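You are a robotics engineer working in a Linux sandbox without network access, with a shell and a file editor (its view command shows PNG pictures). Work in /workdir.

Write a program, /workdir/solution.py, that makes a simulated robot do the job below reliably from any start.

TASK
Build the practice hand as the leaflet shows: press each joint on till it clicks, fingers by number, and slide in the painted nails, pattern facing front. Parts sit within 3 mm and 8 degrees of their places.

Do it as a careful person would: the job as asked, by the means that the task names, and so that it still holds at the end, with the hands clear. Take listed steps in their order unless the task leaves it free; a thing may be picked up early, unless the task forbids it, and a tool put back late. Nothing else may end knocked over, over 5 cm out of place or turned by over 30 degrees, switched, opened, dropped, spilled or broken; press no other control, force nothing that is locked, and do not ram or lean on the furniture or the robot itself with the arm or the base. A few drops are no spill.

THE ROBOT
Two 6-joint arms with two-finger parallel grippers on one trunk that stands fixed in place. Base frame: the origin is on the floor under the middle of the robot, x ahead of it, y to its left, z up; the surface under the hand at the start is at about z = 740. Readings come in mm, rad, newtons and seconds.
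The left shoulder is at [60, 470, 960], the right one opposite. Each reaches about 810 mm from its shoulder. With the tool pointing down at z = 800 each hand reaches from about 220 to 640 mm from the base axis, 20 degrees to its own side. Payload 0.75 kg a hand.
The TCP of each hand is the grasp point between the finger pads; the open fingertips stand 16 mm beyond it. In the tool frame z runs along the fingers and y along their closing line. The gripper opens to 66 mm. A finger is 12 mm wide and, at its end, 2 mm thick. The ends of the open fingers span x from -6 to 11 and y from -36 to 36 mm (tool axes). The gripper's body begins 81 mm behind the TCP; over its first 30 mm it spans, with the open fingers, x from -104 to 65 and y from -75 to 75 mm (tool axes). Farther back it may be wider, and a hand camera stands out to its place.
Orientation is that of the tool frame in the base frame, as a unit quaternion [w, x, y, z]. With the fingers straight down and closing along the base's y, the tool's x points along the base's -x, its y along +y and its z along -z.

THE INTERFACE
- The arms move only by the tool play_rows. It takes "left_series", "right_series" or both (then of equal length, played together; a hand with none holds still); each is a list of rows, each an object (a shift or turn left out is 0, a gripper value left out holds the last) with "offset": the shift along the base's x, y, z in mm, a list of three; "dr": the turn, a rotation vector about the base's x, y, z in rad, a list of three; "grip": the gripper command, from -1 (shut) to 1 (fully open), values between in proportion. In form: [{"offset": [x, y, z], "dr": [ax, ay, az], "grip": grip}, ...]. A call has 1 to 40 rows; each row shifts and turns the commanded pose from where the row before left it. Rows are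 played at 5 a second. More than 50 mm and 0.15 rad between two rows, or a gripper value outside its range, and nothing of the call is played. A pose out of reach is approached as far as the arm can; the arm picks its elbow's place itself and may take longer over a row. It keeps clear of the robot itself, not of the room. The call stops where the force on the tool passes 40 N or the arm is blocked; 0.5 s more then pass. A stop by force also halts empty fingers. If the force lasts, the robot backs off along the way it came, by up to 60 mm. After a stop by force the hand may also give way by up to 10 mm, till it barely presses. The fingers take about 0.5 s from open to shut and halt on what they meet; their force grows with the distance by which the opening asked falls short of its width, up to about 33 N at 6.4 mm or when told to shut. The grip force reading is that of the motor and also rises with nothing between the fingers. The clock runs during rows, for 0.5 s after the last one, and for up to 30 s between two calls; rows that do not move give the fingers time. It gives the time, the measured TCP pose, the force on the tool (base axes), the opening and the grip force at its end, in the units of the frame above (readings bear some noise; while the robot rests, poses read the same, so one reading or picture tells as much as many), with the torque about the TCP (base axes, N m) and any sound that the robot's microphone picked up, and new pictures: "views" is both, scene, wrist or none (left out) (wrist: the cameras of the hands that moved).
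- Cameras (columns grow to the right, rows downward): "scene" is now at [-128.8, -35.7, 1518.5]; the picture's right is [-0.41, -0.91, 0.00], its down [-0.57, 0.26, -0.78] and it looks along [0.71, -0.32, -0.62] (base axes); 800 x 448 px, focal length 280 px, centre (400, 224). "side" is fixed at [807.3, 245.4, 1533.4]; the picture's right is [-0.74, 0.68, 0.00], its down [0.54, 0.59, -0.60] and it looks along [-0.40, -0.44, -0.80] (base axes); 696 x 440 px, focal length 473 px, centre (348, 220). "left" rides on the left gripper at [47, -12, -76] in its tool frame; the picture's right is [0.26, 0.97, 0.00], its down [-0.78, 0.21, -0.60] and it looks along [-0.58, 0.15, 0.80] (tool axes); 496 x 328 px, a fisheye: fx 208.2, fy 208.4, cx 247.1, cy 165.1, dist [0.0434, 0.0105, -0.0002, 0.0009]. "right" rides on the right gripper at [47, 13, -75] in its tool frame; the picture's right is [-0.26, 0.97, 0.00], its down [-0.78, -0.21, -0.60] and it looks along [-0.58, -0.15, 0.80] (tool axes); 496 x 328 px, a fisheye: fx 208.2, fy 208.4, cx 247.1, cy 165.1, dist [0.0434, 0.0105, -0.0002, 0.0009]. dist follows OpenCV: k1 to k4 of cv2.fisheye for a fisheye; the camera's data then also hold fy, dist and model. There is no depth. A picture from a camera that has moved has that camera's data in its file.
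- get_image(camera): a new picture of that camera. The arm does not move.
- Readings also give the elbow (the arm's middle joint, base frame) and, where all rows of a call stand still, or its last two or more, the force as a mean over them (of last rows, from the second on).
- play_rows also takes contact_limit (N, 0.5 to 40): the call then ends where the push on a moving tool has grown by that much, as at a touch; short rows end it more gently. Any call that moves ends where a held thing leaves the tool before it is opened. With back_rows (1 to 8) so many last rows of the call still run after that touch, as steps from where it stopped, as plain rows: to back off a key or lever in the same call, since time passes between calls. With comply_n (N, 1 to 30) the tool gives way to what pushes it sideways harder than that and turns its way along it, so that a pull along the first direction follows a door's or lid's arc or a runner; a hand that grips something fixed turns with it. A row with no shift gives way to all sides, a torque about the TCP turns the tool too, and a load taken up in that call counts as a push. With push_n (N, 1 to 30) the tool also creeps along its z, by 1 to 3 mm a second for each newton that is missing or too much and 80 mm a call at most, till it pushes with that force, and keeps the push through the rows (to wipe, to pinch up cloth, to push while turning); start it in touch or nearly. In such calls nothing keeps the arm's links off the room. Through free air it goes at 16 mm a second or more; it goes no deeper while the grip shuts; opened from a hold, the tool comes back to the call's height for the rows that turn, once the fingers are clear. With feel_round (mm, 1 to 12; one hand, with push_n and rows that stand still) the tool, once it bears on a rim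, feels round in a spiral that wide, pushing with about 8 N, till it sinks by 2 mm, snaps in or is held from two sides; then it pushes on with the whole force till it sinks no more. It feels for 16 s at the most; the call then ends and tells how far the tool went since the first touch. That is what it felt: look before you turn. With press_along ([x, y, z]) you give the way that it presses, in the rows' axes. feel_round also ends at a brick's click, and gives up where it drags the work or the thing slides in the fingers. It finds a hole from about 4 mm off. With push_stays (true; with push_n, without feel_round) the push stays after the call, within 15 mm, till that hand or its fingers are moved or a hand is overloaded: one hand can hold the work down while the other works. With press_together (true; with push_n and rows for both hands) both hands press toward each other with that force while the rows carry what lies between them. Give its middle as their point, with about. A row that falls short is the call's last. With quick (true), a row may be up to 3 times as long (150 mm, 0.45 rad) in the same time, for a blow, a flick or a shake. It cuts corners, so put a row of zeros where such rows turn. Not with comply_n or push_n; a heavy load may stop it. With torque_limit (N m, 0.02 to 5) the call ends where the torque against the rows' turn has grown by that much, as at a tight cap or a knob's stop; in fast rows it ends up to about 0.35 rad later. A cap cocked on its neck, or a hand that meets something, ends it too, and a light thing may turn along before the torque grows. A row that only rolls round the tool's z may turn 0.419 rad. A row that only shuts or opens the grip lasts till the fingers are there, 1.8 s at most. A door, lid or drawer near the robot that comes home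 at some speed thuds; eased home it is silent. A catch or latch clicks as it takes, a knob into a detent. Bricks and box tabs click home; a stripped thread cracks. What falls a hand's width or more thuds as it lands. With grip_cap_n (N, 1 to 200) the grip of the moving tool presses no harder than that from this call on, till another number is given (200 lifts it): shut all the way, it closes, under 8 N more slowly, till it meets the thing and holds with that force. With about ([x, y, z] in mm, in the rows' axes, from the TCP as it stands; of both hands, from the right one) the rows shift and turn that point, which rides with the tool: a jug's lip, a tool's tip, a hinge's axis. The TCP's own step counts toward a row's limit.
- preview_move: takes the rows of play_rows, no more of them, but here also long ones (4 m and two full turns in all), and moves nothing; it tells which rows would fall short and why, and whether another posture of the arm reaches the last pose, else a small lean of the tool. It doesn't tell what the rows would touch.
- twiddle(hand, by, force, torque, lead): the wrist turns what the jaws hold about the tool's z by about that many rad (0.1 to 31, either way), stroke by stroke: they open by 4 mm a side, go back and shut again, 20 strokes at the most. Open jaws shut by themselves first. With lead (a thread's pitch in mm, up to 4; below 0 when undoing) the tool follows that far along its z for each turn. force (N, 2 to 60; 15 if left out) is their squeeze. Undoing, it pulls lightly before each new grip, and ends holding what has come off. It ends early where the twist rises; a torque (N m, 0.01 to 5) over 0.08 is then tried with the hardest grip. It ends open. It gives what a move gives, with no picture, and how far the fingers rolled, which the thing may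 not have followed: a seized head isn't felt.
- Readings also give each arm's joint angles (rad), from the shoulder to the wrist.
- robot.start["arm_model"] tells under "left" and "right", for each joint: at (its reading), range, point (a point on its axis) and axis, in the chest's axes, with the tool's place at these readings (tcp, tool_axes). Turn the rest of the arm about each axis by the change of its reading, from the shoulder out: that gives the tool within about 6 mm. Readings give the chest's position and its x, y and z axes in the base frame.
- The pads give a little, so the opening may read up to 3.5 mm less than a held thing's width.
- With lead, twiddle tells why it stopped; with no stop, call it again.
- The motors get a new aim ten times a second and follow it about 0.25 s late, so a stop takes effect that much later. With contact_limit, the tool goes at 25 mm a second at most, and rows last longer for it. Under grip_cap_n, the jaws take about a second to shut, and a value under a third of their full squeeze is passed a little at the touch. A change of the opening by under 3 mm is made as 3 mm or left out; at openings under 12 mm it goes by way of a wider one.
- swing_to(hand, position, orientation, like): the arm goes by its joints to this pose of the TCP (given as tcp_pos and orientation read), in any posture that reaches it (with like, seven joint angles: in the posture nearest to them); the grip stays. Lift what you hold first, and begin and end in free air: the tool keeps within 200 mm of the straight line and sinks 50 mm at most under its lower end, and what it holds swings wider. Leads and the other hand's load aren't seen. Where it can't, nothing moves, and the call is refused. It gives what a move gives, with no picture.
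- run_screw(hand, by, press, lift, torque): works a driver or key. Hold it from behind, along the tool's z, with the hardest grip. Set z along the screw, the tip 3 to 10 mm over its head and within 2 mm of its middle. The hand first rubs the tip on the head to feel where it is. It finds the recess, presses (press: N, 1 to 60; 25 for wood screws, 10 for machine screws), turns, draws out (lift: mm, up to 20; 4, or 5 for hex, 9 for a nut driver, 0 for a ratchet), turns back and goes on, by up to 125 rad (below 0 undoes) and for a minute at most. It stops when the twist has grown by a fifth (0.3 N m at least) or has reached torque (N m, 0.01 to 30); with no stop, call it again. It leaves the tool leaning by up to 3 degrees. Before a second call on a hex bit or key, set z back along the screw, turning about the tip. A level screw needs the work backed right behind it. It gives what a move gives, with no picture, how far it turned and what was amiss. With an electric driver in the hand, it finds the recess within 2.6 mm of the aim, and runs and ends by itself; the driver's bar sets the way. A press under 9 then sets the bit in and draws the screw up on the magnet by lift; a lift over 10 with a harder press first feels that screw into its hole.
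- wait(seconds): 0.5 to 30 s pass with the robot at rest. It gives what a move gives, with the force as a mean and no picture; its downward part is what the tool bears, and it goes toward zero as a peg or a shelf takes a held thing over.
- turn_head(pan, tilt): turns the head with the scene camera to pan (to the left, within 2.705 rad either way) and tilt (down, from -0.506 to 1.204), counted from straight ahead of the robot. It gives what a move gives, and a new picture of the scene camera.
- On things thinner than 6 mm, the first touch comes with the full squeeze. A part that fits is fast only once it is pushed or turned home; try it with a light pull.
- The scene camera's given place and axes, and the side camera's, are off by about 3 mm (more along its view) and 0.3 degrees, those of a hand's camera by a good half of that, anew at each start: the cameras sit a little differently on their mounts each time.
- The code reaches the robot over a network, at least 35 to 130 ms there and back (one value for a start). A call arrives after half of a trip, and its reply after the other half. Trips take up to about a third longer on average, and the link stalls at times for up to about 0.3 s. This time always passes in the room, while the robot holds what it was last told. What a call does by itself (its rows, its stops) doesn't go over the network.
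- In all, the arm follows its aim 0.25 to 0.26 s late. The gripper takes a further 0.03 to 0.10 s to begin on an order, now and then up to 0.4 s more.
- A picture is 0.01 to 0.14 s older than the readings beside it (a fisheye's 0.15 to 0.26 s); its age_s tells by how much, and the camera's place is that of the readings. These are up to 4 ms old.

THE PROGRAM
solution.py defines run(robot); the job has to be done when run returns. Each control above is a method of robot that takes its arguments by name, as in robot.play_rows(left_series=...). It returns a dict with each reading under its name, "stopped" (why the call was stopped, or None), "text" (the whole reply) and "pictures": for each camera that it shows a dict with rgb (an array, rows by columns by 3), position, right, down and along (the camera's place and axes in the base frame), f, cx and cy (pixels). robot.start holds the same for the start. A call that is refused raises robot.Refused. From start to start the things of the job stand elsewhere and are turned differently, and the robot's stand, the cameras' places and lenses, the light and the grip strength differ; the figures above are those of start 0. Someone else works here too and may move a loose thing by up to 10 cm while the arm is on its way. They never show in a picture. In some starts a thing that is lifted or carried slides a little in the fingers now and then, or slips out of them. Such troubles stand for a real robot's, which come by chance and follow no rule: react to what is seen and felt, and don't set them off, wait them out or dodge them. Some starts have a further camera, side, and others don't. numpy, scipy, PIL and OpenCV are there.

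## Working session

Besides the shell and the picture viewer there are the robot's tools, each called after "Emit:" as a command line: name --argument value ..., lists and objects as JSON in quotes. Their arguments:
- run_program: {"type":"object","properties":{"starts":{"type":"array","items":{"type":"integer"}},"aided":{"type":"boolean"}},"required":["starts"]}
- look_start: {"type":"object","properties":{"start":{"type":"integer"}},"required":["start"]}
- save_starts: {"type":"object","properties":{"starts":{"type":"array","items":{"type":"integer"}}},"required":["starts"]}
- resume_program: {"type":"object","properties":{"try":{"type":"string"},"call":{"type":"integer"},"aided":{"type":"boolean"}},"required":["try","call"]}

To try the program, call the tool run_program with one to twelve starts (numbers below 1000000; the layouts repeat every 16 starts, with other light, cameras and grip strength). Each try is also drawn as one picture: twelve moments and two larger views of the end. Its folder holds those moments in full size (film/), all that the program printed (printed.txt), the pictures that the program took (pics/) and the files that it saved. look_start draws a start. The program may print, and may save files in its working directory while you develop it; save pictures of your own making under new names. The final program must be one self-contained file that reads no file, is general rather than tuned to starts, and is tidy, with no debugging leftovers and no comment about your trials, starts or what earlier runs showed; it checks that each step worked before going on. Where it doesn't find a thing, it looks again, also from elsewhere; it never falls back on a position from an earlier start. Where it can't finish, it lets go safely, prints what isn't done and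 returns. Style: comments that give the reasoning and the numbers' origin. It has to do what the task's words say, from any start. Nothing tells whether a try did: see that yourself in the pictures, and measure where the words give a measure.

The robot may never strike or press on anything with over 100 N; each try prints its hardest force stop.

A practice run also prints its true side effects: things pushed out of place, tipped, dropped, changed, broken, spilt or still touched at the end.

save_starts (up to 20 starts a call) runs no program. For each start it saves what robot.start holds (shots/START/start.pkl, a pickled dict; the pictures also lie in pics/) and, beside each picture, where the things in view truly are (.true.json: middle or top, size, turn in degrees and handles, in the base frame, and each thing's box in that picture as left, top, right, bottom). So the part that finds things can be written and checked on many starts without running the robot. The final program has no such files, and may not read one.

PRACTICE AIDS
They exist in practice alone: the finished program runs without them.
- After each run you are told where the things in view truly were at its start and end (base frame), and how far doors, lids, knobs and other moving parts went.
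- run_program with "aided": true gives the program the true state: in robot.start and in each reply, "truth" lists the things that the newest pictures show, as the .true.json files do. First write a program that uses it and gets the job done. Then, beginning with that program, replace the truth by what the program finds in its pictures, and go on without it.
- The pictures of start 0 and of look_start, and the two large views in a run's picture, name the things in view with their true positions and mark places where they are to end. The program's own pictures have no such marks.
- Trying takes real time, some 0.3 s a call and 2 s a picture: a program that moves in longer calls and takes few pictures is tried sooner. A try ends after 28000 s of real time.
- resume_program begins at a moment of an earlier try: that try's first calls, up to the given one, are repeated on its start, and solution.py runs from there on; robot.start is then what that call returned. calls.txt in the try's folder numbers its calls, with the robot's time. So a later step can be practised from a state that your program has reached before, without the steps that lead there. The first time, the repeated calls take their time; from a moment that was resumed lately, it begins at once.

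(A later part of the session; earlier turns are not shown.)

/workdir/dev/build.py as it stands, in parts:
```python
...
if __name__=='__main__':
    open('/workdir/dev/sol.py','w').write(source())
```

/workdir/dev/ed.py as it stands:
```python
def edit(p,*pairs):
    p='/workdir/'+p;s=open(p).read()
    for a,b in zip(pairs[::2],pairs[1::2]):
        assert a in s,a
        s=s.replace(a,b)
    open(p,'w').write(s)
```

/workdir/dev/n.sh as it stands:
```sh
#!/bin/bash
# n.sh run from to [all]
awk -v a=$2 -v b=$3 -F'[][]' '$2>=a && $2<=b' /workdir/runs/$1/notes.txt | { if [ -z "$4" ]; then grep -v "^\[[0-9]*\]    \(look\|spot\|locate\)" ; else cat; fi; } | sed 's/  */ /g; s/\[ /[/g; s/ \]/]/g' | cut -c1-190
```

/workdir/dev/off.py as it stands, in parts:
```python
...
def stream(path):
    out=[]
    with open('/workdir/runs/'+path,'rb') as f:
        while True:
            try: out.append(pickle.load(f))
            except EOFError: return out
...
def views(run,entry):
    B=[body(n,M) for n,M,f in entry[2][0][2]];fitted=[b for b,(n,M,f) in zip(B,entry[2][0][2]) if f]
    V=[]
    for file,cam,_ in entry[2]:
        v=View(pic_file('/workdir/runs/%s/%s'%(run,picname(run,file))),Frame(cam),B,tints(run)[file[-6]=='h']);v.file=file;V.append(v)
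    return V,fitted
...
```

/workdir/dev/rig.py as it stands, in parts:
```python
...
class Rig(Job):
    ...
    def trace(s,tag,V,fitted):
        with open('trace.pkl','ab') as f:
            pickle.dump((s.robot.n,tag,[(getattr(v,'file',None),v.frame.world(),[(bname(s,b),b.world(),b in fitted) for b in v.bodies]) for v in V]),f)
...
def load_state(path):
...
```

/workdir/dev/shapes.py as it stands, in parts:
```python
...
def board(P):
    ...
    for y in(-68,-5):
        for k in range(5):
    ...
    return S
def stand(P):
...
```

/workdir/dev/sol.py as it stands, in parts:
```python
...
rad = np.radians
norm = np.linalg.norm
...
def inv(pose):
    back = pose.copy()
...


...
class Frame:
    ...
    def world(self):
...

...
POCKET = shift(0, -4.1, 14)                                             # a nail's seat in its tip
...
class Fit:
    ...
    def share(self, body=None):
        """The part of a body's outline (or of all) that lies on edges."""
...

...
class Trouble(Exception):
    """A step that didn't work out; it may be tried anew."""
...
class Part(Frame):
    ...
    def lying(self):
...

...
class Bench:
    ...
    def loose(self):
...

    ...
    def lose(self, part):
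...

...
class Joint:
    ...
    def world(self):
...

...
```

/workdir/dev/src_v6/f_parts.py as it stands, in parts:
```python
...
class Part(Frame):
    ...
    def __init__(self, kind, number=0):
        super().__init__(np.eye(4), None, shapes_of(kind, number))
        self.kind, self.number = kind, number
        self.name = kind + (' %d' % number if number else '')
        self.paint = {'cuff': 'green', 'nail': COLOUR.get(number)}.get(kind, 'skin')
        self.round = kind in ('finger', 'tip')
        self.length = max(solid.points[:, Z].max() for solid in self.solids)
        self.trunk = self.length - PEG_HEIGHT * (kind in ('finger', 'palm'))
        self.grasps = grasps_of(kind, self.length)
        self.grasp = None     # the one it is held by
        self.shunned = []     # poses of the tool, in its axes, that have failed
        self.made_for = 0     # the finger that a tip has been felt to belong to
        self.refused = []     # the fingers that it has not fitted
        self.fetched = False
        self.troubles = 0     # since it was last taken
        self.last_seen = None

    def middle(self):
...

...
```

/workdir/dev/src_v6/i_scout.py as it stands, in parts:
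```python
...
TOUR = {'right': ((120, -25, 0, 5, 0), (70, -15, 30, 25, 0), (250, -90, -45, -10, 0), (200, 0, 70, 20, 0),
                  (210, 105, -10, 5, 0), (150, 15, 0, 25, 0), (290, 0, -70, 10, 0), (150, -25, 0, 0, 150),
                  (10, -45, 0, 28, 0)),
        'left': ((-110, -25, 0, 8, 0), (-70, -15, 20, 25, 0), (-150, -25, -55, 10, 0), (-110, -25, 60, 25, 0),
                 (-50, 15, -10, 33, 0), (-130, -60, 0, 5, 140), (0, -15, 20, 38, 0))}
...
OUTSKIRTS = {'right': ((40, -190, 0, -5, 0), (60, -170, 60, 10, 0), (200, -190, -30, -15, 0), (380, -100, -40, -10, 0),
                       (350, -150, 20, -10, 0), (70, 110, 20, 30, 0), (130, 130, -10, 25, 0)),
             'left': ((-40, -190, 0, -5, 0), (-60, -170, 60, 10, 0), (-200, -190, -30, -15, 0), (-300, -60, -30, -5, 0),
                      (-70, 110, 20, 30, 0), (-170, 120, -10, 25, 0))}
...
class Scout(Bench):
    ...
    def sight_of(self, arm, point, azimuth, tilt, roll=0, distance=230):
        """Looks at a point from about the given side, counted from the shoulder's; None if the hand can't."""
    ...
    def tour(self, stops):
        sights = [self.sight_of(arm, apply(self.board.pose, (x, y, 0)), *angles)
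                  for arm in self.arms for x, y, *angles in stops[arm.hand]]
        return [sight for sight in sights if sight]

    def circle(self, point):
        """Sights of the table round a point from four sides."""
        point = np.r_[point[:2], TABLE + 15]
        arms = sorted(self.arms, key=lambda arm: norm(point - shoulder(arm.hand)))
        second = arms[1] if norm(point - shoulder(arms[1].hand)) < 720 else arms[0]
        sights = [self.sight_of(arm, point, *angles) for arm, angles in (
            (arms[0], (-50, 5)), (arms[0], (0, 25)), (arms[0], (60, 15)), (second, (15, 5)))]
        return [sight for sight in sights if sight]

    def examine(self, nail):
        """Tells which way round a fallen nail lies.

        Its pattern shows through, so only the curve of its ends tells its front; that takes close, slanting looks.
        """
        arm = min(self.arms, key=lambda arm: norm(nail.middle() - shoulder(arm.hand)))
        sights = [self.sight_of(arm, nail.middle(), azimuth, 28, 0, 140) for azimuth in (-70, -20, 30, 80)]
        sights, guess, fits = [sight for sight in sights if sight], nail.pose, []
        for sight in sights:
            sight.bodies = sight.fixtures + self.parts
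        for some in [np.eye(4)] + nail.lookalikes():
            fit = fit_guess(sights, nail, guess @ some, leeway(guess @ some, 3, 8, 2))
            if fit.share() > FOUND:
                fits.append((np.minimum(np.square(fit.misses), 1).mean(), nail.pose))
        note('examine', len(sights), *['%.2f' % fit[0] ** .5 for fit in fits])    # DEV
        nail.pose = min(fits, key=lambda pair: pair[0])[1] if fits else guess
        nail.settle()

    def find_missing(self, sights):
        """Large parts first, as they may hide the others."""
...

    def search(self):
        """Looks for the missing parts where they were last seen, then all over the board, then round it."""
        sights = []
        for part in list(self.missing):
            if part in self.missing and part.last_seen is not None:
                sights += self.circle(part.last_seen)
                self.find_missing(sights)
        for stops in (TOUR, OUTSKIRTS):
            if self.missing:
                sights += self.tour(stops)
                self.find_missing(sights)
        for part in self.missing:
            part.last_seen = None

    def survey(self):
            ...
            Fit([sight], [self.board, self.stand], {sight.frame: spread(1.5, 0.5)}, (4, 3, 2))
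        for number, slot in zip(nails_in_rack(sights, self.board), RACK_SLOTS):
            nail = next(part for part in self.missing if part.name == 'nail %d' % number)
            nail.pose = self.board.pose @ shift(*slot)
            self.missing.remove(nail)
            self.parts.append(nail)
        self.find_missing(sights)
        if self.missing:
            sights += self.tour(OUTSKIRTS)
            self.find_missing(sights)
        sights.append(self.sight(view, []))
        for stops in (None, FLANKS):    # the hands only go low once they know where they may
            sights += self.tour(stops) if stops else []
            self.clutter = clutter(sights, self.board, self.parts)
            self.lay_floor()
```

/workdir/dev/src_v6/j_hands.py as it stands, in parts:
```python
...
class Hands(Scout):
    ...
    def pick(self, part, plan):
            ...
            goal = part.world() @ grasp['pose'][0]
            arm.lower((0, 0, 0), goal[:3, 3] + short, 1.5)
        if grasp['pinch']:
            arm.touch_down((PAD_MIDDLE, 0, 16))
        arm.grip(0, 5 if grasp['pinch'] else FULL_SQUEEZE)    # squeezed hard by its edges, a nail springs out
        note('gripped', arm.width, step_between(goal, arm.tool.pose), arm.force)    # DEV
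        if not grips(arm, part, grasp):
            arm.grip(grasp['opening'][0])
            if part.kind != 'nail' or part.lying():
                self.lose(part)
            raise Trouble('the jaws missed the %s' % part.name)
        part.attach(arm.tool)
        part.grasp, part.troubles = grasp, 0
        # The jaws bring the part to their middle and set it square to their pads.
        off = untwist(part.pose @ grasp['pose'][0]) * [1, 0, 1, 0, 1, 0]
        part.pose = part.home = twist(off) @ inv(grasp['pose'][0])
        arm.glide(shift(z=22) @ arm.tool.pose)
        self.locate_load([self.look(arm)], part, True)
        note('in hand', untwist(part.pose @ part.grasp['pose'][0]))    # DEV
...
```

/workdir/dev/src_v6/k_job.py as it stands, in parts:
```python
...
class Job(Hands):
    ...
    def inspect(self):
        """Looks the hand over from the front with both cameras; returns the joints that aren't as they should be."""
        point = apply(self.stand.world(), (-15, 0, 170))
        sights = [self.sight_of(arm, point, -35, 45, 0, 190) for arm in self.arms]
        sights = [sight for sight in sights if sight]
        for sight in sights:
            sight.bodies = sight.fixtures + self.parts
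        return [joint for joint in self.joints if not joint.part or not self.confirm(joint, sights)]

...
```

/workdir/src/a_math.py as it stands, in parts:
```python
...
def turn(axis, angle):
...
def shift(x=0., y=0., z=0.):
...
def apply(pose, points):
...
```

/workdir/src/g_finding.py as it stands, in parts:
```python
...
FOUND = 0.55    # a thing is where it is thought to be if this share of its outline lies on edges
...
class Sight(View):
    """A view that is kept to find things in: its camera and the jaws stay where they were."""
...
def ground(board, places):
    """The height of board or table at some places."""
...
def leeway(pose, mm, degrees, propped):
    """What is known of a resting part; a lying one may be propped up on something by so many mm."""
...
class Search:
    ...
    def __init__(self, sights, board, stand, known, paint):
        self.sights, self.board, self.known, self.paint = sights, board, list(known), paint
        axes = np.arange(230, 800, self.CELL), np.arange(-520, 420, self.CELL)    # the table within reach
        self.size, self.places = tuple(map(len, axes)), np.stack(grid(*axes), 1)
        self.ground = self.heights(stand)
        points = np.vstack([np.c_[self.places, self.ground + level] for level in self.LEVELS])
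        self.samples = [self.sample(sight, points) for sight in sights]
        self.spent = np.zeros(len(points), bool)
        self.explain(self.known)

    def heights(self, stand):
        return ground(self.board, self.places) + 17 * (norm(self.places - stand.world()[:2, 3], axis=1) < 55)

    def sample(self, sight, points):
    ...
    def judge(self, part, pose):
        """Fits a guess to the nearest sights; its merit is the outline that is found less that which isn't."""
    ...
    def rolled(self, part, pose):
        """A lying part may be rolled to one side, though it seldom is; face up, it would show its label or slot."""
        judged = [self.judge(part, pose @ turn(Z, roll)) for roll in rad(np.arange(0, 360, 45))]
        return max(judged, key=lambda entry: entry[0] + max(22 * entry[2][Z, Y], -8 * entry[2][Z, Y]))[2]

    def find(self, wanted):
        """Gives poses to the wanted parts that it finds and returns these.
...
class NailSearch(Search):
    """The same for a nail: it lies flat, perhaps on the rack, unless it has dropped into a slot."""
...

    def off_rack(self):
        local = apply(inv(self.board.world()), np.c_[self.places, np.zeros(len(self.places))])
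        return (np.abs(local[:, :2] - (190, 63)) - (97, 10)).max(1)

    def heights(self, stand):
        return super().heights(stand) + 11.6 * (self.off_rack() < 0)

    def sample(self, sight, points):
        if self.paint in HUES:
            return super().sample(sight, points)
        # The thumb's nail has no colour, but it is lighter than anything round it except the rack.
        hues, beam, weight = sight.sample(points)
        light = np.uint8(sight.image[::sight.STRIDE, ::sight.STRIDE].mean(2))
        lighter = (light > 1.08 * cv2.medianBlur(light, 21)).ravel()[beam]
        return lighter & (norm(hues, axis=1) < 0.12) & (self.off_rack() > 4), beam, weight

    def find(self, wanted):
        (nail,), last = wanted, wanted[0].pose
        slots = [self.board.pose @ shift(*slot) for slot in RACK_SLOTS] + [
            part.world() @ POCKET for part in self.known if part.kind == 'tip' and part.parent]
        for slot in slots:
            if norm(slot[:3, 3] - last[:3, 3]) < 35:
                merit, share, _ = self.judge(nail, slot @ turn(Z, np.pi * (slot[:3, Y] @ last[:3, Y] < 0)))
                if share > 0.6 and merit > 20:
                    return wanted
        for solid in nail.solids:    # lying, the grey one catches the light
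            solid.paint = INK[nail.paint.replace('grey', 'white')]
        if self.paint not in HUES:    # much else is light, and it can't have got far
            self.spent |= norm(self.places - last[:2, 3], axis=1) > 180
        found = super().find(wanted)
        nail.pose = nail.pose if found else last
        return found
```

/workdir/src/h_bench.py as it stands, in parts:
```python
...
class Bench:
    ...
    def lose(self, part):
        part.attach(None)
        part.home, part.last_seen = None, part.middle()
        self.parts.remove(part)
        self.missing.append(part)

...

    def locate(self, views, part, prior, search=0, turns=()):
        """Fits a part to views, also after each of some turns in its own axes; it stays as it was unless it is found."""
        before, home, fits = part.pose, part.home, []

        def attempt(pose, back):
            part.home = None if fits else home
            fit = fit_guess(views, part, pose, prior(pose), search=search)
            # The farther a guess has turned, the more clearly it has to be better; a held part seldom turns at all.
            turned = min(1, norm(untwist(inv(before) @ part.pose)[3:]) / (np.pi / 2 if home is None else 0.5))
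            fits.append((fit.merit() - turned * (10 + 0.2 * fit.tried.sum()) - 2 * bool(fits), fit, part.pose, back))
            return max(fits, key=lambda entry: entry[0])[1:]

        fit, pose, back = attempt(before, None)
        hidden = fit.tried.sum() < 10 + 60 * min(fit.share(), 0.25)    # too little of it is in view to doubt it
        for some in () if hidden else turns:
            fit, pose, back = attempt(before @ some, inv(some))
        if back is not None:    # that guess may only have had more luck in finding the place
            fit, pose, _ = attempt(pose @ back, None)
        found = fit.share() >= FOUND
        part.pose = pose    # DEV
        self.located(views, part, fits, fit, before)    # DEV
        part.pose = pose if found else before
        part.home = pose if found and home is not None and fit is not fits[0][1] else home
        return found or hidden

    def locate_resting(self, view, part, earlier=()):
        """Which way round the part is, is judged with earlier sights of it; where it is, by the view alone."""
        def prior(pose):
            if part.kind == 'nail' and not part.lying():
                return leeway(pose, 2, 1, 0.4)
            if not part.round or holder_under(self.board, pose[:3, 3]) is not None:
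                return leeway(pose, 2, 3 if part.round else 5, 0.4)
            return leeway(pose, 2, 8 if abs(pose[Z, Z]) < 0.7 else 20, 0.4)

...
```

```bash
cd /workdir; cat > /tmp/e.py <<'EOF'
import sys; sys.path.insert(0,'/workdir/dev')
from ed import edit
edit('src/g_finding.py',
"""        return max(judged, key=lambda entry: entry[0] + max(22 * entry[2][Z, Y], -8 * entry[2][Z, Y]))[2]
""","""        return max(judged, key=lambda entry: entry[0] + np.interp(entry[2][Z, Y], (-1, -0.85, 0.85, 1), (8, 0, 0, 25)))[2]
""",
"""        self.sights, self.board, self.known, self.paint = sights, board, list(known), paint
""","""        self.sights, self.board, self.stand, self.known, self.paint = sights, board, stand, list(known), paint
""",
"self.ground = self.heights(stand)","self.ground = self.heights()",
"""    def heights(self, stand):
        return ground(self.board, self.places) + 17 * (norm(self.places - stand.world()[:2, 3], axis=1) < 55)
""","""    def heights(self):
        return ground(self.board, self.places) + 17 * (norm(self.places - self.stand.world()[:2, 3], axis=1) < 55)
""",
"""    def off_rack(self):
        local = apply(inv(self.board.world()), np.c_[self.places, np.zeros(len(self.places))])
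        return (np.abs(local[:, :2] - (190, 63)) - (97, 10)).max(1)

    def heights(self, stand):
        return super().heights(stand) + 11.6 * (self.off_rack() < 0)
""","""    def within(self, frame, middle, half_size):
        local = apply(inv(frame.world()), np.c_[self.places, np.zeros(len(self.places))])
        return (np.abs(local[:, :2] - middle) < half_size).all(1)

    def heights(self):
        return super().heights() + 11.6 * self.within(self.board, (190, 63), (97, 10))
""",
"""        # The thumb's nail has no colour, but it is lighter than anything round it except the rack.
""","""        # The thumb's nail has no colour, but it is lighter than anything round it except the rack and the stand's lettering.
        white = self.within(self.board, (190, 63), (101, 14)) | self.within(self.stand, (0, -42), (20, 8))
""",
"(self.off_rack() > 4)","~white")
edit('src/i_scout.py',
"""    def examine(self, nail):""",'''    def face(self):
        """Sights of the hand on the stand from the front, one by each camera."""
        point = apply(self.stand.world(), (-15, 0, 170))
        return list(filter(None, [self.sight_of(arm, point, -35, 45, 0, 190) for arm in self.arms]))

    def examine(self, nail):''',
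"""        sights = []
        for part in list(self.missing):
            if part in self.missing and part.last_seen is not None:
                sights += self.circle(part.last_seen)
                self.find_missing(sights)
        for stops in (TOUR, OUTSKIRTS):
""","""        if any(part.round and part.losses % 3 == 2 for part in self.missing):    # it may have been taken for another
            self.doubt_names()
        sights = self.face() if any(part.kind == 'nail' for part in self.missing) else []
        for place in [part.last_seen for part in self.missing if part.last_seen is not None]:
            sights += self.circle(place)
        self.find_missing(sights)
        for stops in (TOUR, OUTSKIRTS):
""",
"""    def search(self):""",'''    def doubt_names(self):
        """Gives up the lying fingers and tips, so that they are told apart anew."""
        for part in self.loose():
            if part.round and part.lying():
                self.lose(part)

    def search(self):''',
"""            sights += self.tour(OUTSKIRTS)
            self.find_missing(sights)
        sights.append""","""            sights += self.tour(OUTSKIRTS)
            self.doubt_names()
            self.find_missing(sights)
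        sights.append""",
"""        sights = [self.sight_of(arm, apply(self.board.pose, (x, y, 0)), *angles)
                  for arm in self.arms for x, y, *angles in stops[arm.hand]]
        return [sight for sight in sights if sight]
""","""        return list(filter(None, [self.sight_of(arm, apply(self.board.pose, (x, y, 0)), *angles)
                                  for arm in self.arms for x, y, *angles in stops[arm.hand]]))
""",
"""        sights = [self.sight_of(arm, point, *angles) for arm, angles in (
            (arms[0], (-50, 5)), (arms[0], (0, 25)), (arms[0], (60, 15)), (second, (15, 5)))]
        return [sight for sight in sights if sight]
""","""        return list(filter(None, [self.sight_of(arm, point, *angles) for arm, angles in (
            (arms[0], (-50, 5)), (arms[0], (0, 25)), (arms[0], (60, 15)), (second, (15, 5)))]))
""")
edit('src/k_job.py',
"""        point = apply(self.stand.world(), (-15, 0, 170))
        sights = [self.sight_of(arm, point, -35, 45, 0, 190) for arm in self.arms]
        sights = [sight for sight in sights if sight]
""","""        sights = self.face()
""")
EOF
python /tmp/e.py; python dev/build.py
cat > dev/t102.py <<'EOF'
"""slot check of nails: share and merit where they are and where they aren't"""
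from off import *
for run in sys.argv[1:]:
    CASTS.clear();F=sorted(x for x in os.listdir('/workdir/runs/'+run) if x[0]=='s' and x.endswith('pkl'))
    s=load_state(run+'/'+F[0]);S=sights(run,0,s.call)[:16];out=[]
    for p in [p for p in s.parts if p.kind=='nail']:
        X_=NailSearch(S,s.board,s.stand,[q for q in s.parts if q is not p],p.paint);M=p.pose
        m,sh,_=X_.judge(p,M);m2,sh2,_=X_.judge(p,M@shift(x=20));p.pose=M;out.append('%d: %d %.2f / %d %.2f'%(p.number,m,sh,m2,sh2))
    print(run,'rack',' | '.join(out),flush=True)
    T=[e for e in stream(run+'/trace.pkl') if e[1]=='locate' and any(n=='nail 5' and f for n,M,f in e[2][0][2])]
    if not T: continue
    e=T[-1];V,_=views(run,e);B=V[0].bodies;S=[Sight(v,B[:2],B[-4:],CASTS[v.file[-6:]]) for v in V];out=[]
    for p in [b for b in B if b.name[:4]=='nail']:
        X_=NailSearch(S,B[0],B[1],[q for q in B[2:-4] if q is not p],p.paint);M=p.pose
        m,sh,_=X_.judge(p,M);p.pose=M;out.append('%d: %d %.2f'%(p.number,m,sh))
    print(run,'hand',' | '.join(out),flush=True)
EOF
cd dev; python t102.py 052_start32 052_start37 053_start34 053_start38 054_start33 054_start35; grep -h "locate nail" ../runs/05[234]*/notes.txt | awk '{split($5,a,"/"); if (a[1]/a[2]<0.7) print}' | cut -c1-100
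```

```text
052_start32 rack 4: 139 0.93 / -136 0.07 | 3: 163 0.99 / -118 0.14 | 1: 50 0.98 / -5 0.45 | 5: 140 0.93 / -168 0.02 | 2: 174 1.00 / -188 0.03
052_start32 hand 4: 55 1.00 | 3: 61 1.00 | 1: 18 1.00 | 5: 45 1.00 | 2: 50 0.93
052_start37 rack 4: 144 0.98 / -141 0.07 | 3: 147 0.94 / -141 0.07 | 1: 66 0.99 / 3 0.53 | 5: 149 0.90 / -176 0.01 | 2: 181 1.00 / -198 0.03
052_start37 hand 4: 51 0.95 | 3: 63 1.00 | 1: 14 0.94 | 5: 32 0.92 | 2: 49 0.95
053_start34 rack 4: 142 0.97 / -141 0.07 | 3: 152 0.95 / -130 0.12 | 1: 48 0.96 / -9 0.40 | 5: 151 0.95 / -177 0.01 | 2: 173 0.98 / -194 0.02
053_start34 hand 4: 50 0.96 | 3: 46 0.90 | 1: 14 0.94 | 5: 45 0.98 | 2: 51 0.96
053_start38 rack 4: 149 0.98 / -122 0.13 | 3: 166 0.99 / -148 0.05 | 1: 46 0.98 / -32 0.26 | 5: 174 0.99 / -178 0.00 | 2: 165 1.00 / -182 0.05
053_start38 hand 4: 51 0.96 | 3: 63 1.00 | 1: 16 1.00 | 5: 38 0.97 | 2: 54 0.97
054_start33 rack 4: 147 0.99 / -138 0.08 | 3: 163 0.98 / -162 0.01 | 1: 47 0.96 / -2 0.48 | 5: 174 0.98 / -181 0.01 | 2: 176 0.99 / -182 0.04
054_start35 rack 4: 134 0.96 / -156 0.02 | 3: 153 0.96 / -144 0.06 | 1: 42 0.94 / -23 0.32 | 5: 171 0.99 / -175 0.01 | 2: 175 0.99 / -186 0.04awk: cmd. line:1: (FILENAME=- FNR=1) fatal: division by zero attempted
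```

```bash
cd /workdir; cat > /tmp/e.py <<'EOF'
import sys; sys.path.insert(0,'/workdir/dev')
from ed import edit
edit('src/g_finding.py',"if share > 0.6 and merit > 20:","if share > 0.7 and merit > 8:")
edit('src/h_bench.py',
"    def locate(self, views, part, prior, search=0, turns=()):","    def locate(self, views, part, prior, search=0, turns=(), least=FOUND):",
"found = fit.share() >= FOUND","found = fit.share() >= least",
"""        def prior(pose):
            if part.kind == 'nail' and not part.lying():
                return leeway(pose, 2, 1, 0.4)
            if not part.round""","""        if part.kind == 'nail' and not part.lying():    # seen edge on it is faint, and its slot leaves it little room
            return self.locate([view], part, lambda pose: leeway(pose, 2, 1, 0.4), 6, least=0.35)

        def prior(pose):
            if not part.round""")
edit('src/j_hands.py',
"""            if part.kind != 'nail' or part.lying():
                self.lose(part)
            raise Trouble('the jaws missed""","""            self.lose(part)
            raise Trouble('the jaws missed""")
edit('src/f_parts.py',"""        self.last_seen = None
""","""        self.losses = 0       # how often it has gone missing
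        self.last_seen = None
""")
edit('src/h_bench.py',"""        part.home, part.last_seen = None, part.middle()
""","""        part.home, part.last_seen = None, part.middle()
        part.losses += 1
""")
EOF
python /tmp/e.py; python dev/build.py; cd dev; python - <<'EOF'
from off import *
run='054_start33';s=load_state(run+'/s0881.pkl');S=sights(run,882,891);p=s.missing[0];print(p.name,len(S))
for t in [q for q in s.parts if q.kind=='tip']:
    X_=NailSearch(S,s.board,s.stand,s.parts,p.paint);print(t.middle().round(),X_.judge(p,t.world()@POCKET)[:2])
p.pose=shift(533,-8.7,930)@turn(Z,rad(-90));print(NailSearch(S,s.board,s.stand,s.parts,p.paint).find([p]),p.middle())
p.pose=shift(433,-8.7,930)@turn(Z,rad(-90));print(NailSearch(S,s.board,s.stand,s.parts,p.paint).find([p]),p.middle())
EOF
grep -h "locate nail" ../runs/05[234]*/notes.txt | awk '{split($5,a,"/"); if (a[2]>0 && a[1]/a[2]<0.68) print}' | cut -c1-100
```

```text
nail 1 4
[540. -85. 925.] (np.float64(-16.0), np.float64(0.05555555555555555))
[537.  -9. 935.] (np.float64(5.0), np.float64(0.6666666666666666))
[536.  26. 886.] (np.float64(-19.0), np.float64(0.12))
[538. -34. 943.] (np.float64(-15.0), np.float64(0.10526315789473684))
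[539. -60. 939.] (np.float64(-13.0), np.float64(0.19047619047619047))
   spot [656.  48.] nail 1 -1 0.00
   spot [706. -24.] nail 1 3 0.55
   spot [508. -10.] nail 1 -29 0.37
   spot [700. -52.] nail 1 30 0.81
[<sol.Part object at 0x7f3b24079c50>] [703.24 -53.2  742.02]
   spot [506. -38.] nail 1 -57 0.27
   spot [ 548. -118.] nail 1 -51 0.17
   spot [418. 116.] nail 1 -16 0.37
   spot [416. 150.] nail 1 -6 0.42
   spot [512. -82.] nail 1 -49 0.24
   spot [402. 142.] nail 1 -61 0.00
[] [433.   -8.7 949. ]
[1001]    locate nail 1 10/16 [-0.2  0.2 -0.1  0.2  0.  -0. ]
[1073]    locate nail 2 11/21 FAILED [ 1.3 -1.4 -0.1  0.8  0.2  0. ]
[1075]    locate nail 2 10/21 FAILED [ 0.6 -1.  -0.1  0.7  0.   0. ]
[964]    locate nail 1 6/12 FAILED [-0.5  1.  -0.1  0.4  0.  -0. ]
[1078]    locate nail 2 12/21 [-0.2 -0.2  0.  -0.7  0.1 -0. ]
[1085]    locate nail 2 17/29 [ 0.3 -0.1 -0.7 -1.   2.6  0.1]
[1053]    locate nail 1 11/17 [-0.1 -0.1  0.  -0.6  1.3 -0.1]
[1083]    locate nail 1 7/17 FAILED [-0.1  1.1 -0.   0.1 -0.   0. ]
[1153]    locate nail 2 11/21 FAILED [-0.4  1.9  0.1 -0.7 -0.   0.1]
[1155]    locate nail 2 12/20 [ 0.1  2.3  0.  -1.   0.1 -0. ]
[1191]    locate nail 2 21/31 [ 0.2 -0.1  0.5 -0.2 -0.2 -0.2]
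[1202]    locate nail 4 8/17 FAILED [-0.7  3.1  0.1 -0.7 -0.1  0. ]
[918]    locate nail 1 9/17 FAILED [ 0.1  0.  -0.  -0.6  1.2  0. ]
[947]    locate nail 1 19/32 [-0.1 -2.7 -0.1  0.5 -0.  -0.1]
[988]    locate nail 1 19/28 [-0.2  0.5 -0.6  0.9 -0.6 -0.5]
[852]    locate nail 1 11/17 [-0.  -0.1 -0.2 -0.4  0.8 -0. ]
[879]    locate nail 1 18/34 FAILED [ 0.  -0.4  0.  -0.1 -0.  -0.2]
```

```bash
cd /workdir; cat > /tmp/e.py <<'EOF'
import sys; sys.path.insert(0,'/workdir/dev')
from ed import edit
edit('src/g_finding.py',"if share > 0.7 and merit > 8:","if share > 0.62 and merit > 4:",
"""        # The thumb's nail has no colour, but it is lighter than anything round it except the rack and the stand's lettering.
        white = self.within(self.board, (190, 63), (101, 14)) | self.within(self.stand, (0, -42), (20, 8))
""","""        # The thumb's nail has no colour, but it is lighter than all round it but the rack, the stand's lettering and the leaflet.
        white = (self.within(self.board, (190, 63), (101, 14)) | self.within(self.stand, (0, -42), (20, 8))
                 | self.within(self.board, (0, 400), (600, 260)))
""")
EOF
python /tmp/e.py; python dev/build.py; cd dev; python t30.py 3 | cut -c1-200 | tail -4
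```

```text
   | nail 3@605,-198 1.4 r az90 t52 > az90 t52 0s
   | nail 5@605,-278 0.8 r az90 t37 > az89 t37 0s
The hand is built.
   calls 635 rows 4692 spare 0.01 48s
```

Emit:
run_program --starts '[51,39]' --aided true

```text
start 51: the program ran to its end; ended at 1558 s after 736 calls; force stops 0; side effects: ph tip is still touched; picture: runs/055_start51/film.png
truly, at the start (base frame, mm): wrist cuff middle [488.0, 122.0, 759.0], turned -90.0 degrees; painted nail middle [605.0, -238.0, 769.0], turned -90.0 degrees; painted nail middle [605.0, -318.0, 769.0], turned -90.0 degrees; painted nail middle [605.0, -198.0, 769.0], turned -90.0 degrees; painted nail middle [605.0, -158.0, 769.0], turned -90.0 degrees; painted nail middle [605.0, -278.0, 769.0], turned -90.0 degrees; practice palm middle [588.0, 138.0, 795.0], turned -90.0 degrees; practice thumb middle [470.0, -382.0, 748.0], turned -41.0 degrees; practice fingertip middle [498.0, 69.0, 757.0], turned 137.0 degrees; practice finger middle [475.0, -158.0, 774.0], turned -90.0 degrees; practice fingertip middle [521.0, -152.0, 757.0], turned 119.0 degrees; practice finger middle [475.0, -318.0, 779.0], turned -90.0 degrees; practice fingertip middle [573.0, -160.0, 757.0], turned 34.0 degrees; practice finger middle [475.0, -198.0, 776.0], turned -90.0 degrees; practice fingertip middle [681.0, -308.0, 749.0], turned -135.0 degrees; practice finger middle [475.0, -238.0, 770.0], turned -90.0 degrees
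truly, at the end (base frame, mm): wrist cuff middle [544.0, -47.0, 777.0], turned -88.0 degrees; painted nail middle [606.0, -238.0, 769.0], turned -90.0 degrees; painted nail middle [606.0, -318.0, 769.0], turned -90.0 degrees; painted nail middle [606.0, -201.0, 769.0], turned -90.0 degrees; painted nail middle [606.0, -158.0, 769.0], turned -90.0 degrees; painted nail middle [606.0, -278.0, 769.0], turned -90.0 degrees; practice palm middle [544.0, -31.0, 835.0], turned -89.0 degrees; practice thumb middle [542.0, 26.0, 859.0], turned -87.0 degrees; practice fingertip middle [494.0, 69.0, 779.0], turned 104.0 degrees; practice finger middle [543.0, -9.0, 900.0], turned -88.0 degrees; practice fingertip middle [385.0, -59.0, 758.0], turned -90.0 degrees; practice finger middle [544.0, -34.0, 904.0], turned -90.0 degrees; practice fingertip middle [383.0, 42.0, 758.0], turned -77.0 degrees; practice finger middle [545.0, -60.0, 902.0], turned -88.0 degrees; practice fingertip middle [382.0, -158.0, 758.0], turned -74.0 degrees; practice finger middle [545.0, -85.0, 895.0], turned -89.0 degrees
Trouble: there is no place for the tip
stopped early
calls 736 real 1640 s cpu 129

start 39: the program ran to its end; ended at 2732 s after 1371 calls; force stops 0; side effects: none; picture: runs/055_start39/film.png
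truly, at the start (base frame, mm): wrist cuff middle [462.0, 126.0, 759.0], turned 112.0 degrees; painted nail middle [605.0, -238.0, 769.0], turned -90.0 degrees; painted nail middle [605.0, -198.0, 769.0], turned -90.0 degrees; painted nail middle [605.0, -158.0, 769.0], turned -90.0 degrees; practice palm middle [588.0, 138.0, 795.0], turned -90.0 degrees; practice thumb middle [424.0, -317.0, 751.0], turned -132.0 degrees; practice fingertip middle [638.0, -193.0, 757.0], turned 164.0 degrees; practice finger middle [475.0, -158.0, 774.0], turned -90.0 degrees; practice fingertip middle [518.0, -237.0, 757.0], turned 42.0 degrees; practice finger middle [475.0, -318.0, 779.0], turned -90.0 degrees; practice fingertip middle [458.0, -105.0, 757.0], turned -143.0 degrees; practice finger middle [475.0, -198.0, 776.0], turned -90.0 degrees; practice fingertip middle [575.0, -327.0, 757.0], turned -40.0 degrees; practice finger middle [475.0, -238.0, 770.0], turned -90.0 degrees; practice fingertip middle [712.0, -326.0, 749.0], turned -70.0 degrees; practice stand middle [543.0, -48.0, 778.0], turned -90.0 degrees
truly, at the end (base frame, mm): wrist cuff middle [544.0, -48.0, 777.0], turned -89.0 degrees; painted nail middle [542.0, 25.0, 902.0], turned -91.0 degrees; painted nail middle [541.0, -10.0, 951.0], turned -92.0 degrees; painted nail middle [540.0, -35.0, 960.0], turned -93.0 degrees; painted nail middle [540.0, -60.0, 955.0], turned -92.0 degrees; painted nail middle [538.0, -86.0, 942.0], turned -90.0 degrees; practice palm middle [544.0, -32.0, 835.0], turned -91.0 degrees; practice thumb middle [545.0, 25.0, 859.0], turned -91.0 degrees; practice fingertip middle [545.0, 25.0, 887.0], turned -90.0 degrees; practice finger middle [545.0, -10.0, 900.0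], turned -91.0 degrees; practice fingertip middle [545.0, -10.0, 936.0], turned -92.0 degrees; practice finger middle [544.0, -35.0, 904.0], turned -92.0 degrees; practice fingertip middle [544.0, -35.0, 945.0], turned -93.0 degrees; practice finger middle [544.0, -61.0, 902.0], turned -92.0 degrees; practice fingertip middle [544.0, -61.0, 940.0], turned -92.0 degrees; practice finger middle [543.0, -86.0, 895.0], turned -92.0 degrees
Trouble: the finger 1 is not where it was
Trouble: the tip is not where it was
Trouble: the tip looks different from every side
Trouble: the right hand was stopped: stopped in row 5 (right hand): the held thing left the tool; the commanded pose is now the measured one
The hand is built.
calls 1371 real 2972 s cpu 185
```

```bash
cd /workdir; F='^\[[0-9]*\] \(to\|bear\|seat\|miss\|watch\|in hand\|gripped\|found\|check\|confirm\) '; dev/n.sh 055_start51 0 2000 | grep -v "$F" | grep -v "heard: snap" | cut -c1-150
```

```text
[42] ===== cuff t=136
[42] cuff [493.8 120.2 758.6] left 3.2 az-62 t0 [3.5 0. 21.]
[56] put [1.3 -1.1 -0.4 0.4 0.1 0.3] [-2.2 5.7 3.9] at [345. 40. 750.8] az-26 t1
[58] cuff [345. 40. 750.8] right 0.6 az104 t45 [3.2 -0. 21.1]
[103] again [0.2 0.4 -22.6 1.7 -0.4 -1.6]
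[110] on cuff [0.2 -0.5 0.2 0. 0.1 0.2]
[113] ===== palm t=268
[113] palm [594.2 121. 790.] left 3.2 az-89 t45 [-0.4 0. 73.3]
[129] put [1.1 -0.6 -0.3 -0.6 -0.8 0.4] [-0.1 1.4 3.3] at [390. -60. 782.6] az-91 t45
[131] palm [390. -60. 782.6] right 0.5 az89 t45 [0.4 -0. 73.3]
[169] on palm [-0.5 0. -0.4 0.1 1.1 -0.1] click
[172] ===== finger 1 t=378
[172] finger 1 [481.6 -382.4 749.3] right 3.3 az57 t44H [5.6 -3.3 23.5]
[175] replan 0.4 inf [1.5 -2.3 0.5 17.3 27.9 -0.8]
[175] finger 1 [480.6 -383.1 750.4] right 3.1 az40 t40Hs [6.3 1.7 29.5]
[177] replan 0.3 3.0 [1.2 -0.5 -3.6 10.6 2.1 2.1]
[177] finger 1 [481.2 -382.3 748.7] right 3.1 az52 t38H [7.5 2. 22.5]
[179] replan 0.0 6.1 [0.4 0. -0.7 -0.3 5.6 -0.1]
[179] finger 1 [481. -382.4 747.3] right 6.2 az6 t0 [12.4 4.6 14.1] makeshift
[193] put [-0.8 -0.9 -0.3 -0.1 0.3 -0.1] [-6. -6.9 5.] at [390. -60. 748.9] az16 t7s lying
[195] finger 1 [390. -60. 748.9] left 2.8 az-89 t53 [4.7 8.2 20.7]
[198] replan 0.0 inf [-5. 1.6 -1.2 1. -29.1 0.8]
[198] finger 1 [389.7 -58.3 748.8] left 2.8 az-89 t52 [0. 9.4 20.7]
[212] put [0.1 -0.6 0.7 0.6 0.7 -0.1] [-3.4 1.4 3.9] at [390. 40. 753.9] az-88 t38H
[214] finger 1 [390. 40. 753.9] left 0.2 az29 t37 [-0.2 -0.1 20.1]
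[250] on finger 1 [0.4 0.3 0.3 -0. 0. -0.3] click
[253] ===== finger 2 t=556
[253] finger 2 [482.7 -161.4 769.8] right 1.5 az1 t60 [-0. -2.6 40.2]
[291] on finger 2 [1. -1.6 1.5 0.4 1.1 -0.2] click
[294] ===== finger 3 t=635
[294] finger 3 [483.7 -321.8 774.5] right 1.2 az59 t37 [3.3 -1.9 24.9]
[328] on finger 3 [-0. -0.3 0.8 0.6 0.2 -0.8] click
[331] ===== finger 4 t=710
[331] finger 4 [482.9 -201.6 771.9] right 0.5 az90 t45 [1.1 -0. 20.]
[369] on finger 4 [-0.3 -0.3 0.8 -0.1 0.7 0.1] click
[372] ===== finger 5 t=784
[372] finger 5 [483. -241.6 765.5] right 0.1 az75 t37 [0.2 -0.1 20.1]
[401] on finger 5 [-0.2 -0. 0.4 -0.2 -0.1 1.2] click
[404] ===== tip 1 t=844
[404] tip [528.4 -154.9 757.1] right 6.7 az15 t20 [0.3 13.3 4.8] makeshift
[419] put [0.8 0.2 0.9 0.7 -0.3 0.3] [-1.1 0.4 5.9] at [390. -160. 748.8] az-98 t17 lying
[421] tip [390. -160. 748.8] right 3.5 az90 t53 [0. 9.4 20.7]
[436] put [-0.4 -0.3 0.8 -0.3 0.2 0.3] [-4.6 -4.5 4.] at [345. -60. 757.6] az149 t38H
[438] tip [345. -60. 757.6] left 1.0 az-120 t52 [-1.8 0. 19.8]
[469] held up [0.3 0. 23.1] [-0. 0.3 0. 1.2 1.8 0.2]
[471] REFUSED 2.0
[477] put [0.5 -1.3 0.9 -0. 0.4 0.7] [-2.5 3.2 4.] at [390. -60. 757.6] az-91 t50
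[479] ===== tip 1 t=994
[479] tip [581.2 -162.7 757.] right 7.4 az59 t16Hs [-4.2 12. 18.6] makeshift
[482] replan 0.6 3.4 [0.4 -0.8 -0.8 2.4 0.2 -0.1]
[482] tip [581.5 -163. 756.3] right 7.8 az89 t16Hs [-1. 12.3 12.4] makeshift
[499] put [1. -0.6 4.5 -0. -1.5 0.6] [-2.3 -4.2 14.8] at [390. -160. 748.8] az-30 t12s lying
[501] tip [390. -160. 748.8] right 3.6 az90 t53 [0. 9.4 26.7]
[516] put [1.3 3. 1.2 2. -0.8 -0.4] [3.3 -0.4 8.4] at [345. 40. 757.6] az134 t38H
[518] tip [345. 40. 757.6] left 0.8 az-135 t52 [-1.8 0. 19.8]
[547] held up [0. 0.1 30.5] [-0.1 0. 0. 2.4 2.1 -1.]
[549] REFUSED 3.0
[555] put [-0.9 -1.8 -0.4 -0.7 0.1 -0.6] [1.1 -0.4 3.] at [390. 40. 757.6] az-76 t51
[557] ===== tip 1 t=1163
[557] tip [652.4 -196.6 757.4] right 6.8 az20 t20 [-1.1 13.2 23.8] makeshift
[575] put [0.1 -0.2 1.5 0.2 0.2 0.1] [-5.8 -6.8 8.5] at [390. -160. 748.8] az105 t28 lying
[577] tip [390. -160. 748.8] right 4.0 az105 t45 [0. 10.3 25.3]
[591] put [-1.2 0.9 1.3 -0.9 0.6 0.1] [-3.4 -4.6 2.9] at [345. 140. 757.6] az97 t48H
[593] tip [345. 140. 757.6] left 0.9 az-165 t52 [-1.8 0. 19.8]
[632] held up [0.5 -0.1 13.7] [0.1 0.5 0. 1.2 2.1 1.]
[634] REFUSED 5.0
[640] put [0.4 0. 0.1 0.6 0.5 0.] [-2.7 1.5 3.] at [390. 140. 757.6] az-135 t52
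[642] ===== tip 1 t=1339
[642] tip [689.2 -310. 749.8] right 7.0 az-29 t30 [0.5 13. 24.8] makeshift
[657] put [-0.2 -0.2 1.5 0.3 0.1 0.7] [-5.1 -0.9 6.4] at [390. -360. 748.8] az101 t32s lying
[659] tip [390. -360. 748.8] right 5.3 az120 t53 [2.4 9.1 26.7]
[661] replan 0.2 6.5 [3.3 3.4 0.6 -6.3 8.3 -0.5]
[661] tip [392. -357.6 749.3] right 5.2 az113 t37H [0. 6.5 29.5]
[663] replan 0.1 3.1 [-1.4 1.9 -0.9 1.7 -0.1 -0.2]
[663] tip [390.6 -355.4 748.8] right 6.0 az113 t45H [0. 5.3 30.3]
[680] put [-0.2 0. 0.6 0.1 -0.3 -0.1] [-5.9 -3.6 3.2] at [345. -160. 757.6] az174 t45
[682] tip [345. -160. 757.6] left 2.4 az-90 t45 [-5.3 0. 30.3]
[715] held up [0. -0. 26.9] [0. 0. 0. 2.6 2.2 0.2]
[717] REFUSED 4.0
[723] put [-1.4 -1.3 0.6 -0. 0.1 0.6] [-5. 5.2 3.7] at [390. -160. 757.6] az-74 t46
[725] ===== tip 1 t=1519
[725] tip [504.5 67.3 756.1] left 6.8 az16 t30H [4.6 9.2 12.5] makeshift
[734] TROUBLE there is no place for the tip
[736] ===== tip 1 t=1556
```

```bash
cd /workdir; F='^\[[0-9]*\] \(to\|bear\|seat\|miss\|watch\|in hand\|gripped\|put\|check\|confirm\) '; dev/n.sh 055_start39 43 1050 | grep -v "$F" | grep -v "heard: snap" | cut -c1-130
```

```text
[58] cuff [390. 40. 750.8] right 0.7 az89 t45 [3.2 -0. 21.1]
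[98] again [-0.8 -0.8 -38.9 -0.2 0.1 1.1]
[108] again [0.4 0.6 -23.8 0.3 0.3 1.]
[115] on cuff [-0. -0.1 1.2 0.1 0. -0.1]
[118] ===== palm t=270
[118] palm [586. 127.9 790.3] left 3.3 az-89 t45 [-0.4 0. 73.3]
[136] palm [390. -60. 782.6] right 0.5 az89 t45 [0.4 -0. 73.3]
[178] on palm [-0.3 -0.8 -0.3 -0.4 0.7 -1.] click
[181] ===== finger 1 t=382
[181] finger 1 [426.7 -317.1 751.7] right 5.2 az-43 t43Hs [-5.5 5.5 28.5]
[184] replan 1.1 inf [-3.5 -3. -4.1 18. -29.3 10.1]
[184] finger 1 [426.7 -317. 750.6] right 6.8 az-20 t10 [-12.6 0.2 16.] makeshift
[186] replan 0.0 inf [-2.2 -6.7 0.8 58.8 -21.6 -168.6]
[186] finger 1 [426.4 -317.3 751.3] right 6.5 az-35 t10H [-12.8 4. 19.5] makeshift
[202] finger 1 [390. -60. 748.9] left 2.7 az-89 t45 [-8.9 5.1 25.3]
[219] finger 1 [390. -60. 753.9] left 0.5 az-29 t37 [-0.2 -0.1 20.1]
[221] gone finger 1 [390. -60. 753.9]
[221] TROUBLE the finger 1 is not where it was
[223] ===== finger 1 t=494
[233] found finger 1 [384.7 -106.2 747.8] lying
[233] finger 1 [384.7 -106.2 747.8] right 6.2 az56 t0 [12.1 5.4 14.1] makeshift
[236] replan 0.0 inf [-6.3 0.7 -1.5 -2.5 -25.9 2.6]
[236] finger 1 [384.2 -105.9 747.7] right 6.2 az64 t0 [8.5 10.2 14.] makeshift
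[238] replan 0.0 inf [-10.9 0.4 -5.5 -3. -53.8 5.3]
[238] finger 1 [384.1 -105.6 747.6] left 4.4 az-93 t42H [-1.7 6.3 23.5]
[241] replan 1.5 6.3 [-0.6 -0.7 -0.2 -0.6 -6.3 0.4]
[241] finger 1 [384.1 -106.3 747.5] right 6.2 az20 t0 [-4.6 12.4 14.] makeshift
[258] finger 1 [390. -60. 748.9] left 2.9 az-90 t38H [-4.6 4.6 29.5]
[261] replan 0.0 inf [7.7 0. -2.8 -3. 28.7 -3.6]
[261] finger 1 [393.8 -60.2 747.9] left 3.9 az-91 t42H [-1.7 6.3 23.5]
[280] finger 1 [390. 40. 753.9] left 0.4 az-15 t45 [-1. -0.3 20.]
[318] on finger 1 [1.4 0.2 -0.4 1. -0.1 -2.8] click
[321] ===== finger 2 t=711
[321] finger 2 [474.6 -154.3 769.8] right 1.5 az1 t52 [-0. -1.8 27.8]
[364] on finger 2 [0.4 -0.4 0.9 0.6 0.9 -0.9] click
[367] ===== finger 3 t=792
[367] finger 3 [475.5 -314.4 774.5] right 1.2 az59 t37 [3.3 -1.9 24.9]
[408] on finger 3 [1.2 -0.6 1. -0.1 -0.4 0.] click
[411] ===== finger 4 t=872
[411] finger 4 [474.8 -194.4 771.8] right 0.7 az89 t45 [1.1 -0. 28.]
[450] on finger 4 [0.1 0.3 0.9 0.1 -1.2 0.8] click
[453] ===== finger 5 t=947
[453] finger 5 [474.9 -234.4 765.4] right 0.1 az74 t37 [0.2 -0.1 20.1]
[485] on finger 5 [-0.4 0.4 0.3 -0.8 0.2 1.] click
[488] ===== tip 1 t=1010
[488] tip [518.4 -233.2 757.] right 6.2 az-60 t0 [0.9 13.2 16.7] makeshift
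[505] tip [345. -60. 748.8] right 4.1 az90 t53 [0. 9.4 26.7]
[521] tip [345. 40. 757.6] left 1.3 az-135 t52 [-1.8 0. 19.8]
[555] held up [-0.2 -0.1 23.1] [0.1 -0.2 -0. 2.5 2.6 -1.2]
[557] REFUSED 2.0
[565] ===== tip 1 t=1161
[565] tip [456.8 -100.7 756.2] right 6.5 az-38 t20H [2.6 11.2 28.2] makeshift
[582] tip [345. -60. 748.8] right 4.6 az90 t53 [0. 9.4 20.7]
[599] tip [345. -160. 757.6] left 2.2 az-90 t52 [-1.8 0. 19.8]
[630] held up [-0.3 -0.1 32.4] [0.1 -0.3 -0. -1.3 0.9 -0.3]
[632] REFUSED 3.0
[640] ===== tip 1 t=1328
[640] tip [637.8 -188.4 757.8] right 7.9 az-17 t30 [3.4 13. 17.] makeshift
[643] replan 0.7 3.2 [-1.1 0.8 0.5 1.8 -0.6 1.3]
[643] tip [636.8 -187.2 758.4] right 8.0 az44 t30 [1.7 12.9 25.] makeshift
[659] tip [390. -260. 748.8] right 4.7 az120 t45 [0. 10.3 25.3]
[662] TROUBLE the tip is not where it was
[664] ===== tip 1 t=1403
[672] found tip [394.4 -256.7 748.2] lying
[672] tip [575. -322.4 757.3] right 6.2 az54 t0 [-0.1 12.9 17.4] makeshift
[676] replan 0.0 inf [3.4 -2.6 -1.1 12.4 12.4 0.8]
[676] tip [575.7 -322.2 756.8] right 6.4 az-129 t10 [-4.2 12.8 28.8] makeshift
[680] replan 0.0 inf [-4.9 2.8 -2. -15.1 -20.3 -1.8]
[680] tip [575.3 -323. 756.4] right 6.5 az39 t0 [1.6 12.6 16.8] makeshift
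[699] tip [390. -360. 748.8] right 4.7 az90 t45 [0. 10.3 25.3]
[715] tip [345. 140. 757.6] left 1.6 az-165 t52 [-1.8 0. 19.8]
[748] held up [-0.2 0. 27.3] [-0. -0.2 -0. 1.8 1.5 -0.4]
[750] REFUSED 4.0
[758] ===== tip 1 t=1594
[758] tip [394.4 -256.7 748.2] right 5.1 az97 t38H [0. 6.5 29.5]
[761] replan 0.0 3.0 [-1.2 -0. 0.2 0.3 -4.7 0.1]
[761] tip [393.7 -256.7 748.3] right 6.0 az92 t45H [0. 5.3 30.3]
[763] replan 1.0 inf [-0.6 0.1 -0.9 2.3 -6. -0.6]
[763] tip [393.8 -256.4 747.9] right 6.2 az-69 t0 [2.3 12.9 17.3] makeshift
[779] tip [390. -360. 748.8] right 4.9 az120 t53 [0. 9.4 20.7]
[795] tip [345. -60. 757.6] left 2.2 az-120 t52 [-1.8 0. 25.8]
[839] on tip 1 [1.7 0. -1.3 -0. 2.2 0.3] click
[842] ===== tip 5 t=1775
[842] tip [711. -319.9 750.] right 9.0 az-27 t30H [-6.1 9.7 35.3] makeshift
[845] replan 1.8 inf [0.1 -1.2 -2. -0.8 -3.3 2.1]
[845] tip [711.6 -320.5 749.1] right 10.6 az-24 t40H [-7. 8.6 36.] makeshift
[847] replan 3.4 inf [-0.5 -0.1 -2.8 2.5 -3.9 0.6]
[847] tip [711.6 -320.1 747.6] right 11.1 az-24 t30H [-5.9 10.7 27.] makeshift
[849] replan 4.1 7.1 [-0.2 0. -0.2 0.1 -0.4 -0.4]
[849] tip [711.4 -320.1 747.5] right 11.1 az-24 t30H [-5.8 10.7 26.9] makeshift
[851] replan 4.1 inf [-0.3 -0.2 -0.2 1.5 -0.2 0.4]
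[851] TROUBLE the tip looks different from every side
[853] ===== tip 5 t=1804
[853] tip [711.2 -320. 747.3] right 11.1 az-24 t30H [-6.1 10.6 26.8] makeshift
[870] TEXT ['stopped in row 5 (right hand): the held thing left the tool; the commanded pose is now the measured one'] stopped in 
[870] TROUBLE the right hand was stopped: stopped in row 5 (right hand): the held thing left the tool; the commanded pose is now t
[872] ===== tip 5 t=1843
[881] found tip [391.2 -255.9 748.2] lying
[881] tip [391.2 -255.9 748.2] right 3.9 az156 t49 [0. 10.3 25.3]
[897] tip [390. -60. 757.6] right 0.4 az0 t37 [0.2 -0. 20.1]
[940] on tip 5 [-0.4 0.1 1.2 2. 1.5 0.] click
[943] ===== tip 2 t=1979
[943] tip [345. 40. 757.6] right 1.6 az89 t52 [1.8 -0. 19.8]
[984] on tip 2 [-0.3 0.5 -0.2 1.1 0.9 0.1] click
[987] ===== tip 4 t=2056
[987] tip [345. 140. 757.6] right 1.6 az75 t37 [0.2 -0. 20.1]
[1023] on tip 4 [0.2 0.2 0. 1.7 0.6 -1.2] click
[1026] ===== tip 3 t=2125
[1026] tip [390. -160. 757.6] right 1.1 az104 t52 [1.8 -0. 19.8]
```

```bash
cd /workdir; cat dev/t70.py; cd dev; python t70.py 055_start51 055_start39 052_start32 053_start34 2>&1 | tail -3
```

```text
from off import *
I=[]
for run in sys.argv[1:]:
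    f=sorted(x for x in os.listdir('/workdir/runs/'+run) if x.startswith('s0') and x.endswith('pkl'))[0]
    s=load_state(run+'/'+f)
    r=s.relief().tops[0]
    im=cv2.applyColorMap(np.uint8(np.clip((r-740)*2,0,255)),cv2.COLORMAP_JET)[::-1,::-1,::-1].copy()
    im=cv2.resize(im,None,fx=.7,fy=.7)
    cv2.putText(im,run,(2,12),0,.45,(255,255,255),1);I.append(im)
mont(I,'/workdir/v/a.png',2)
```

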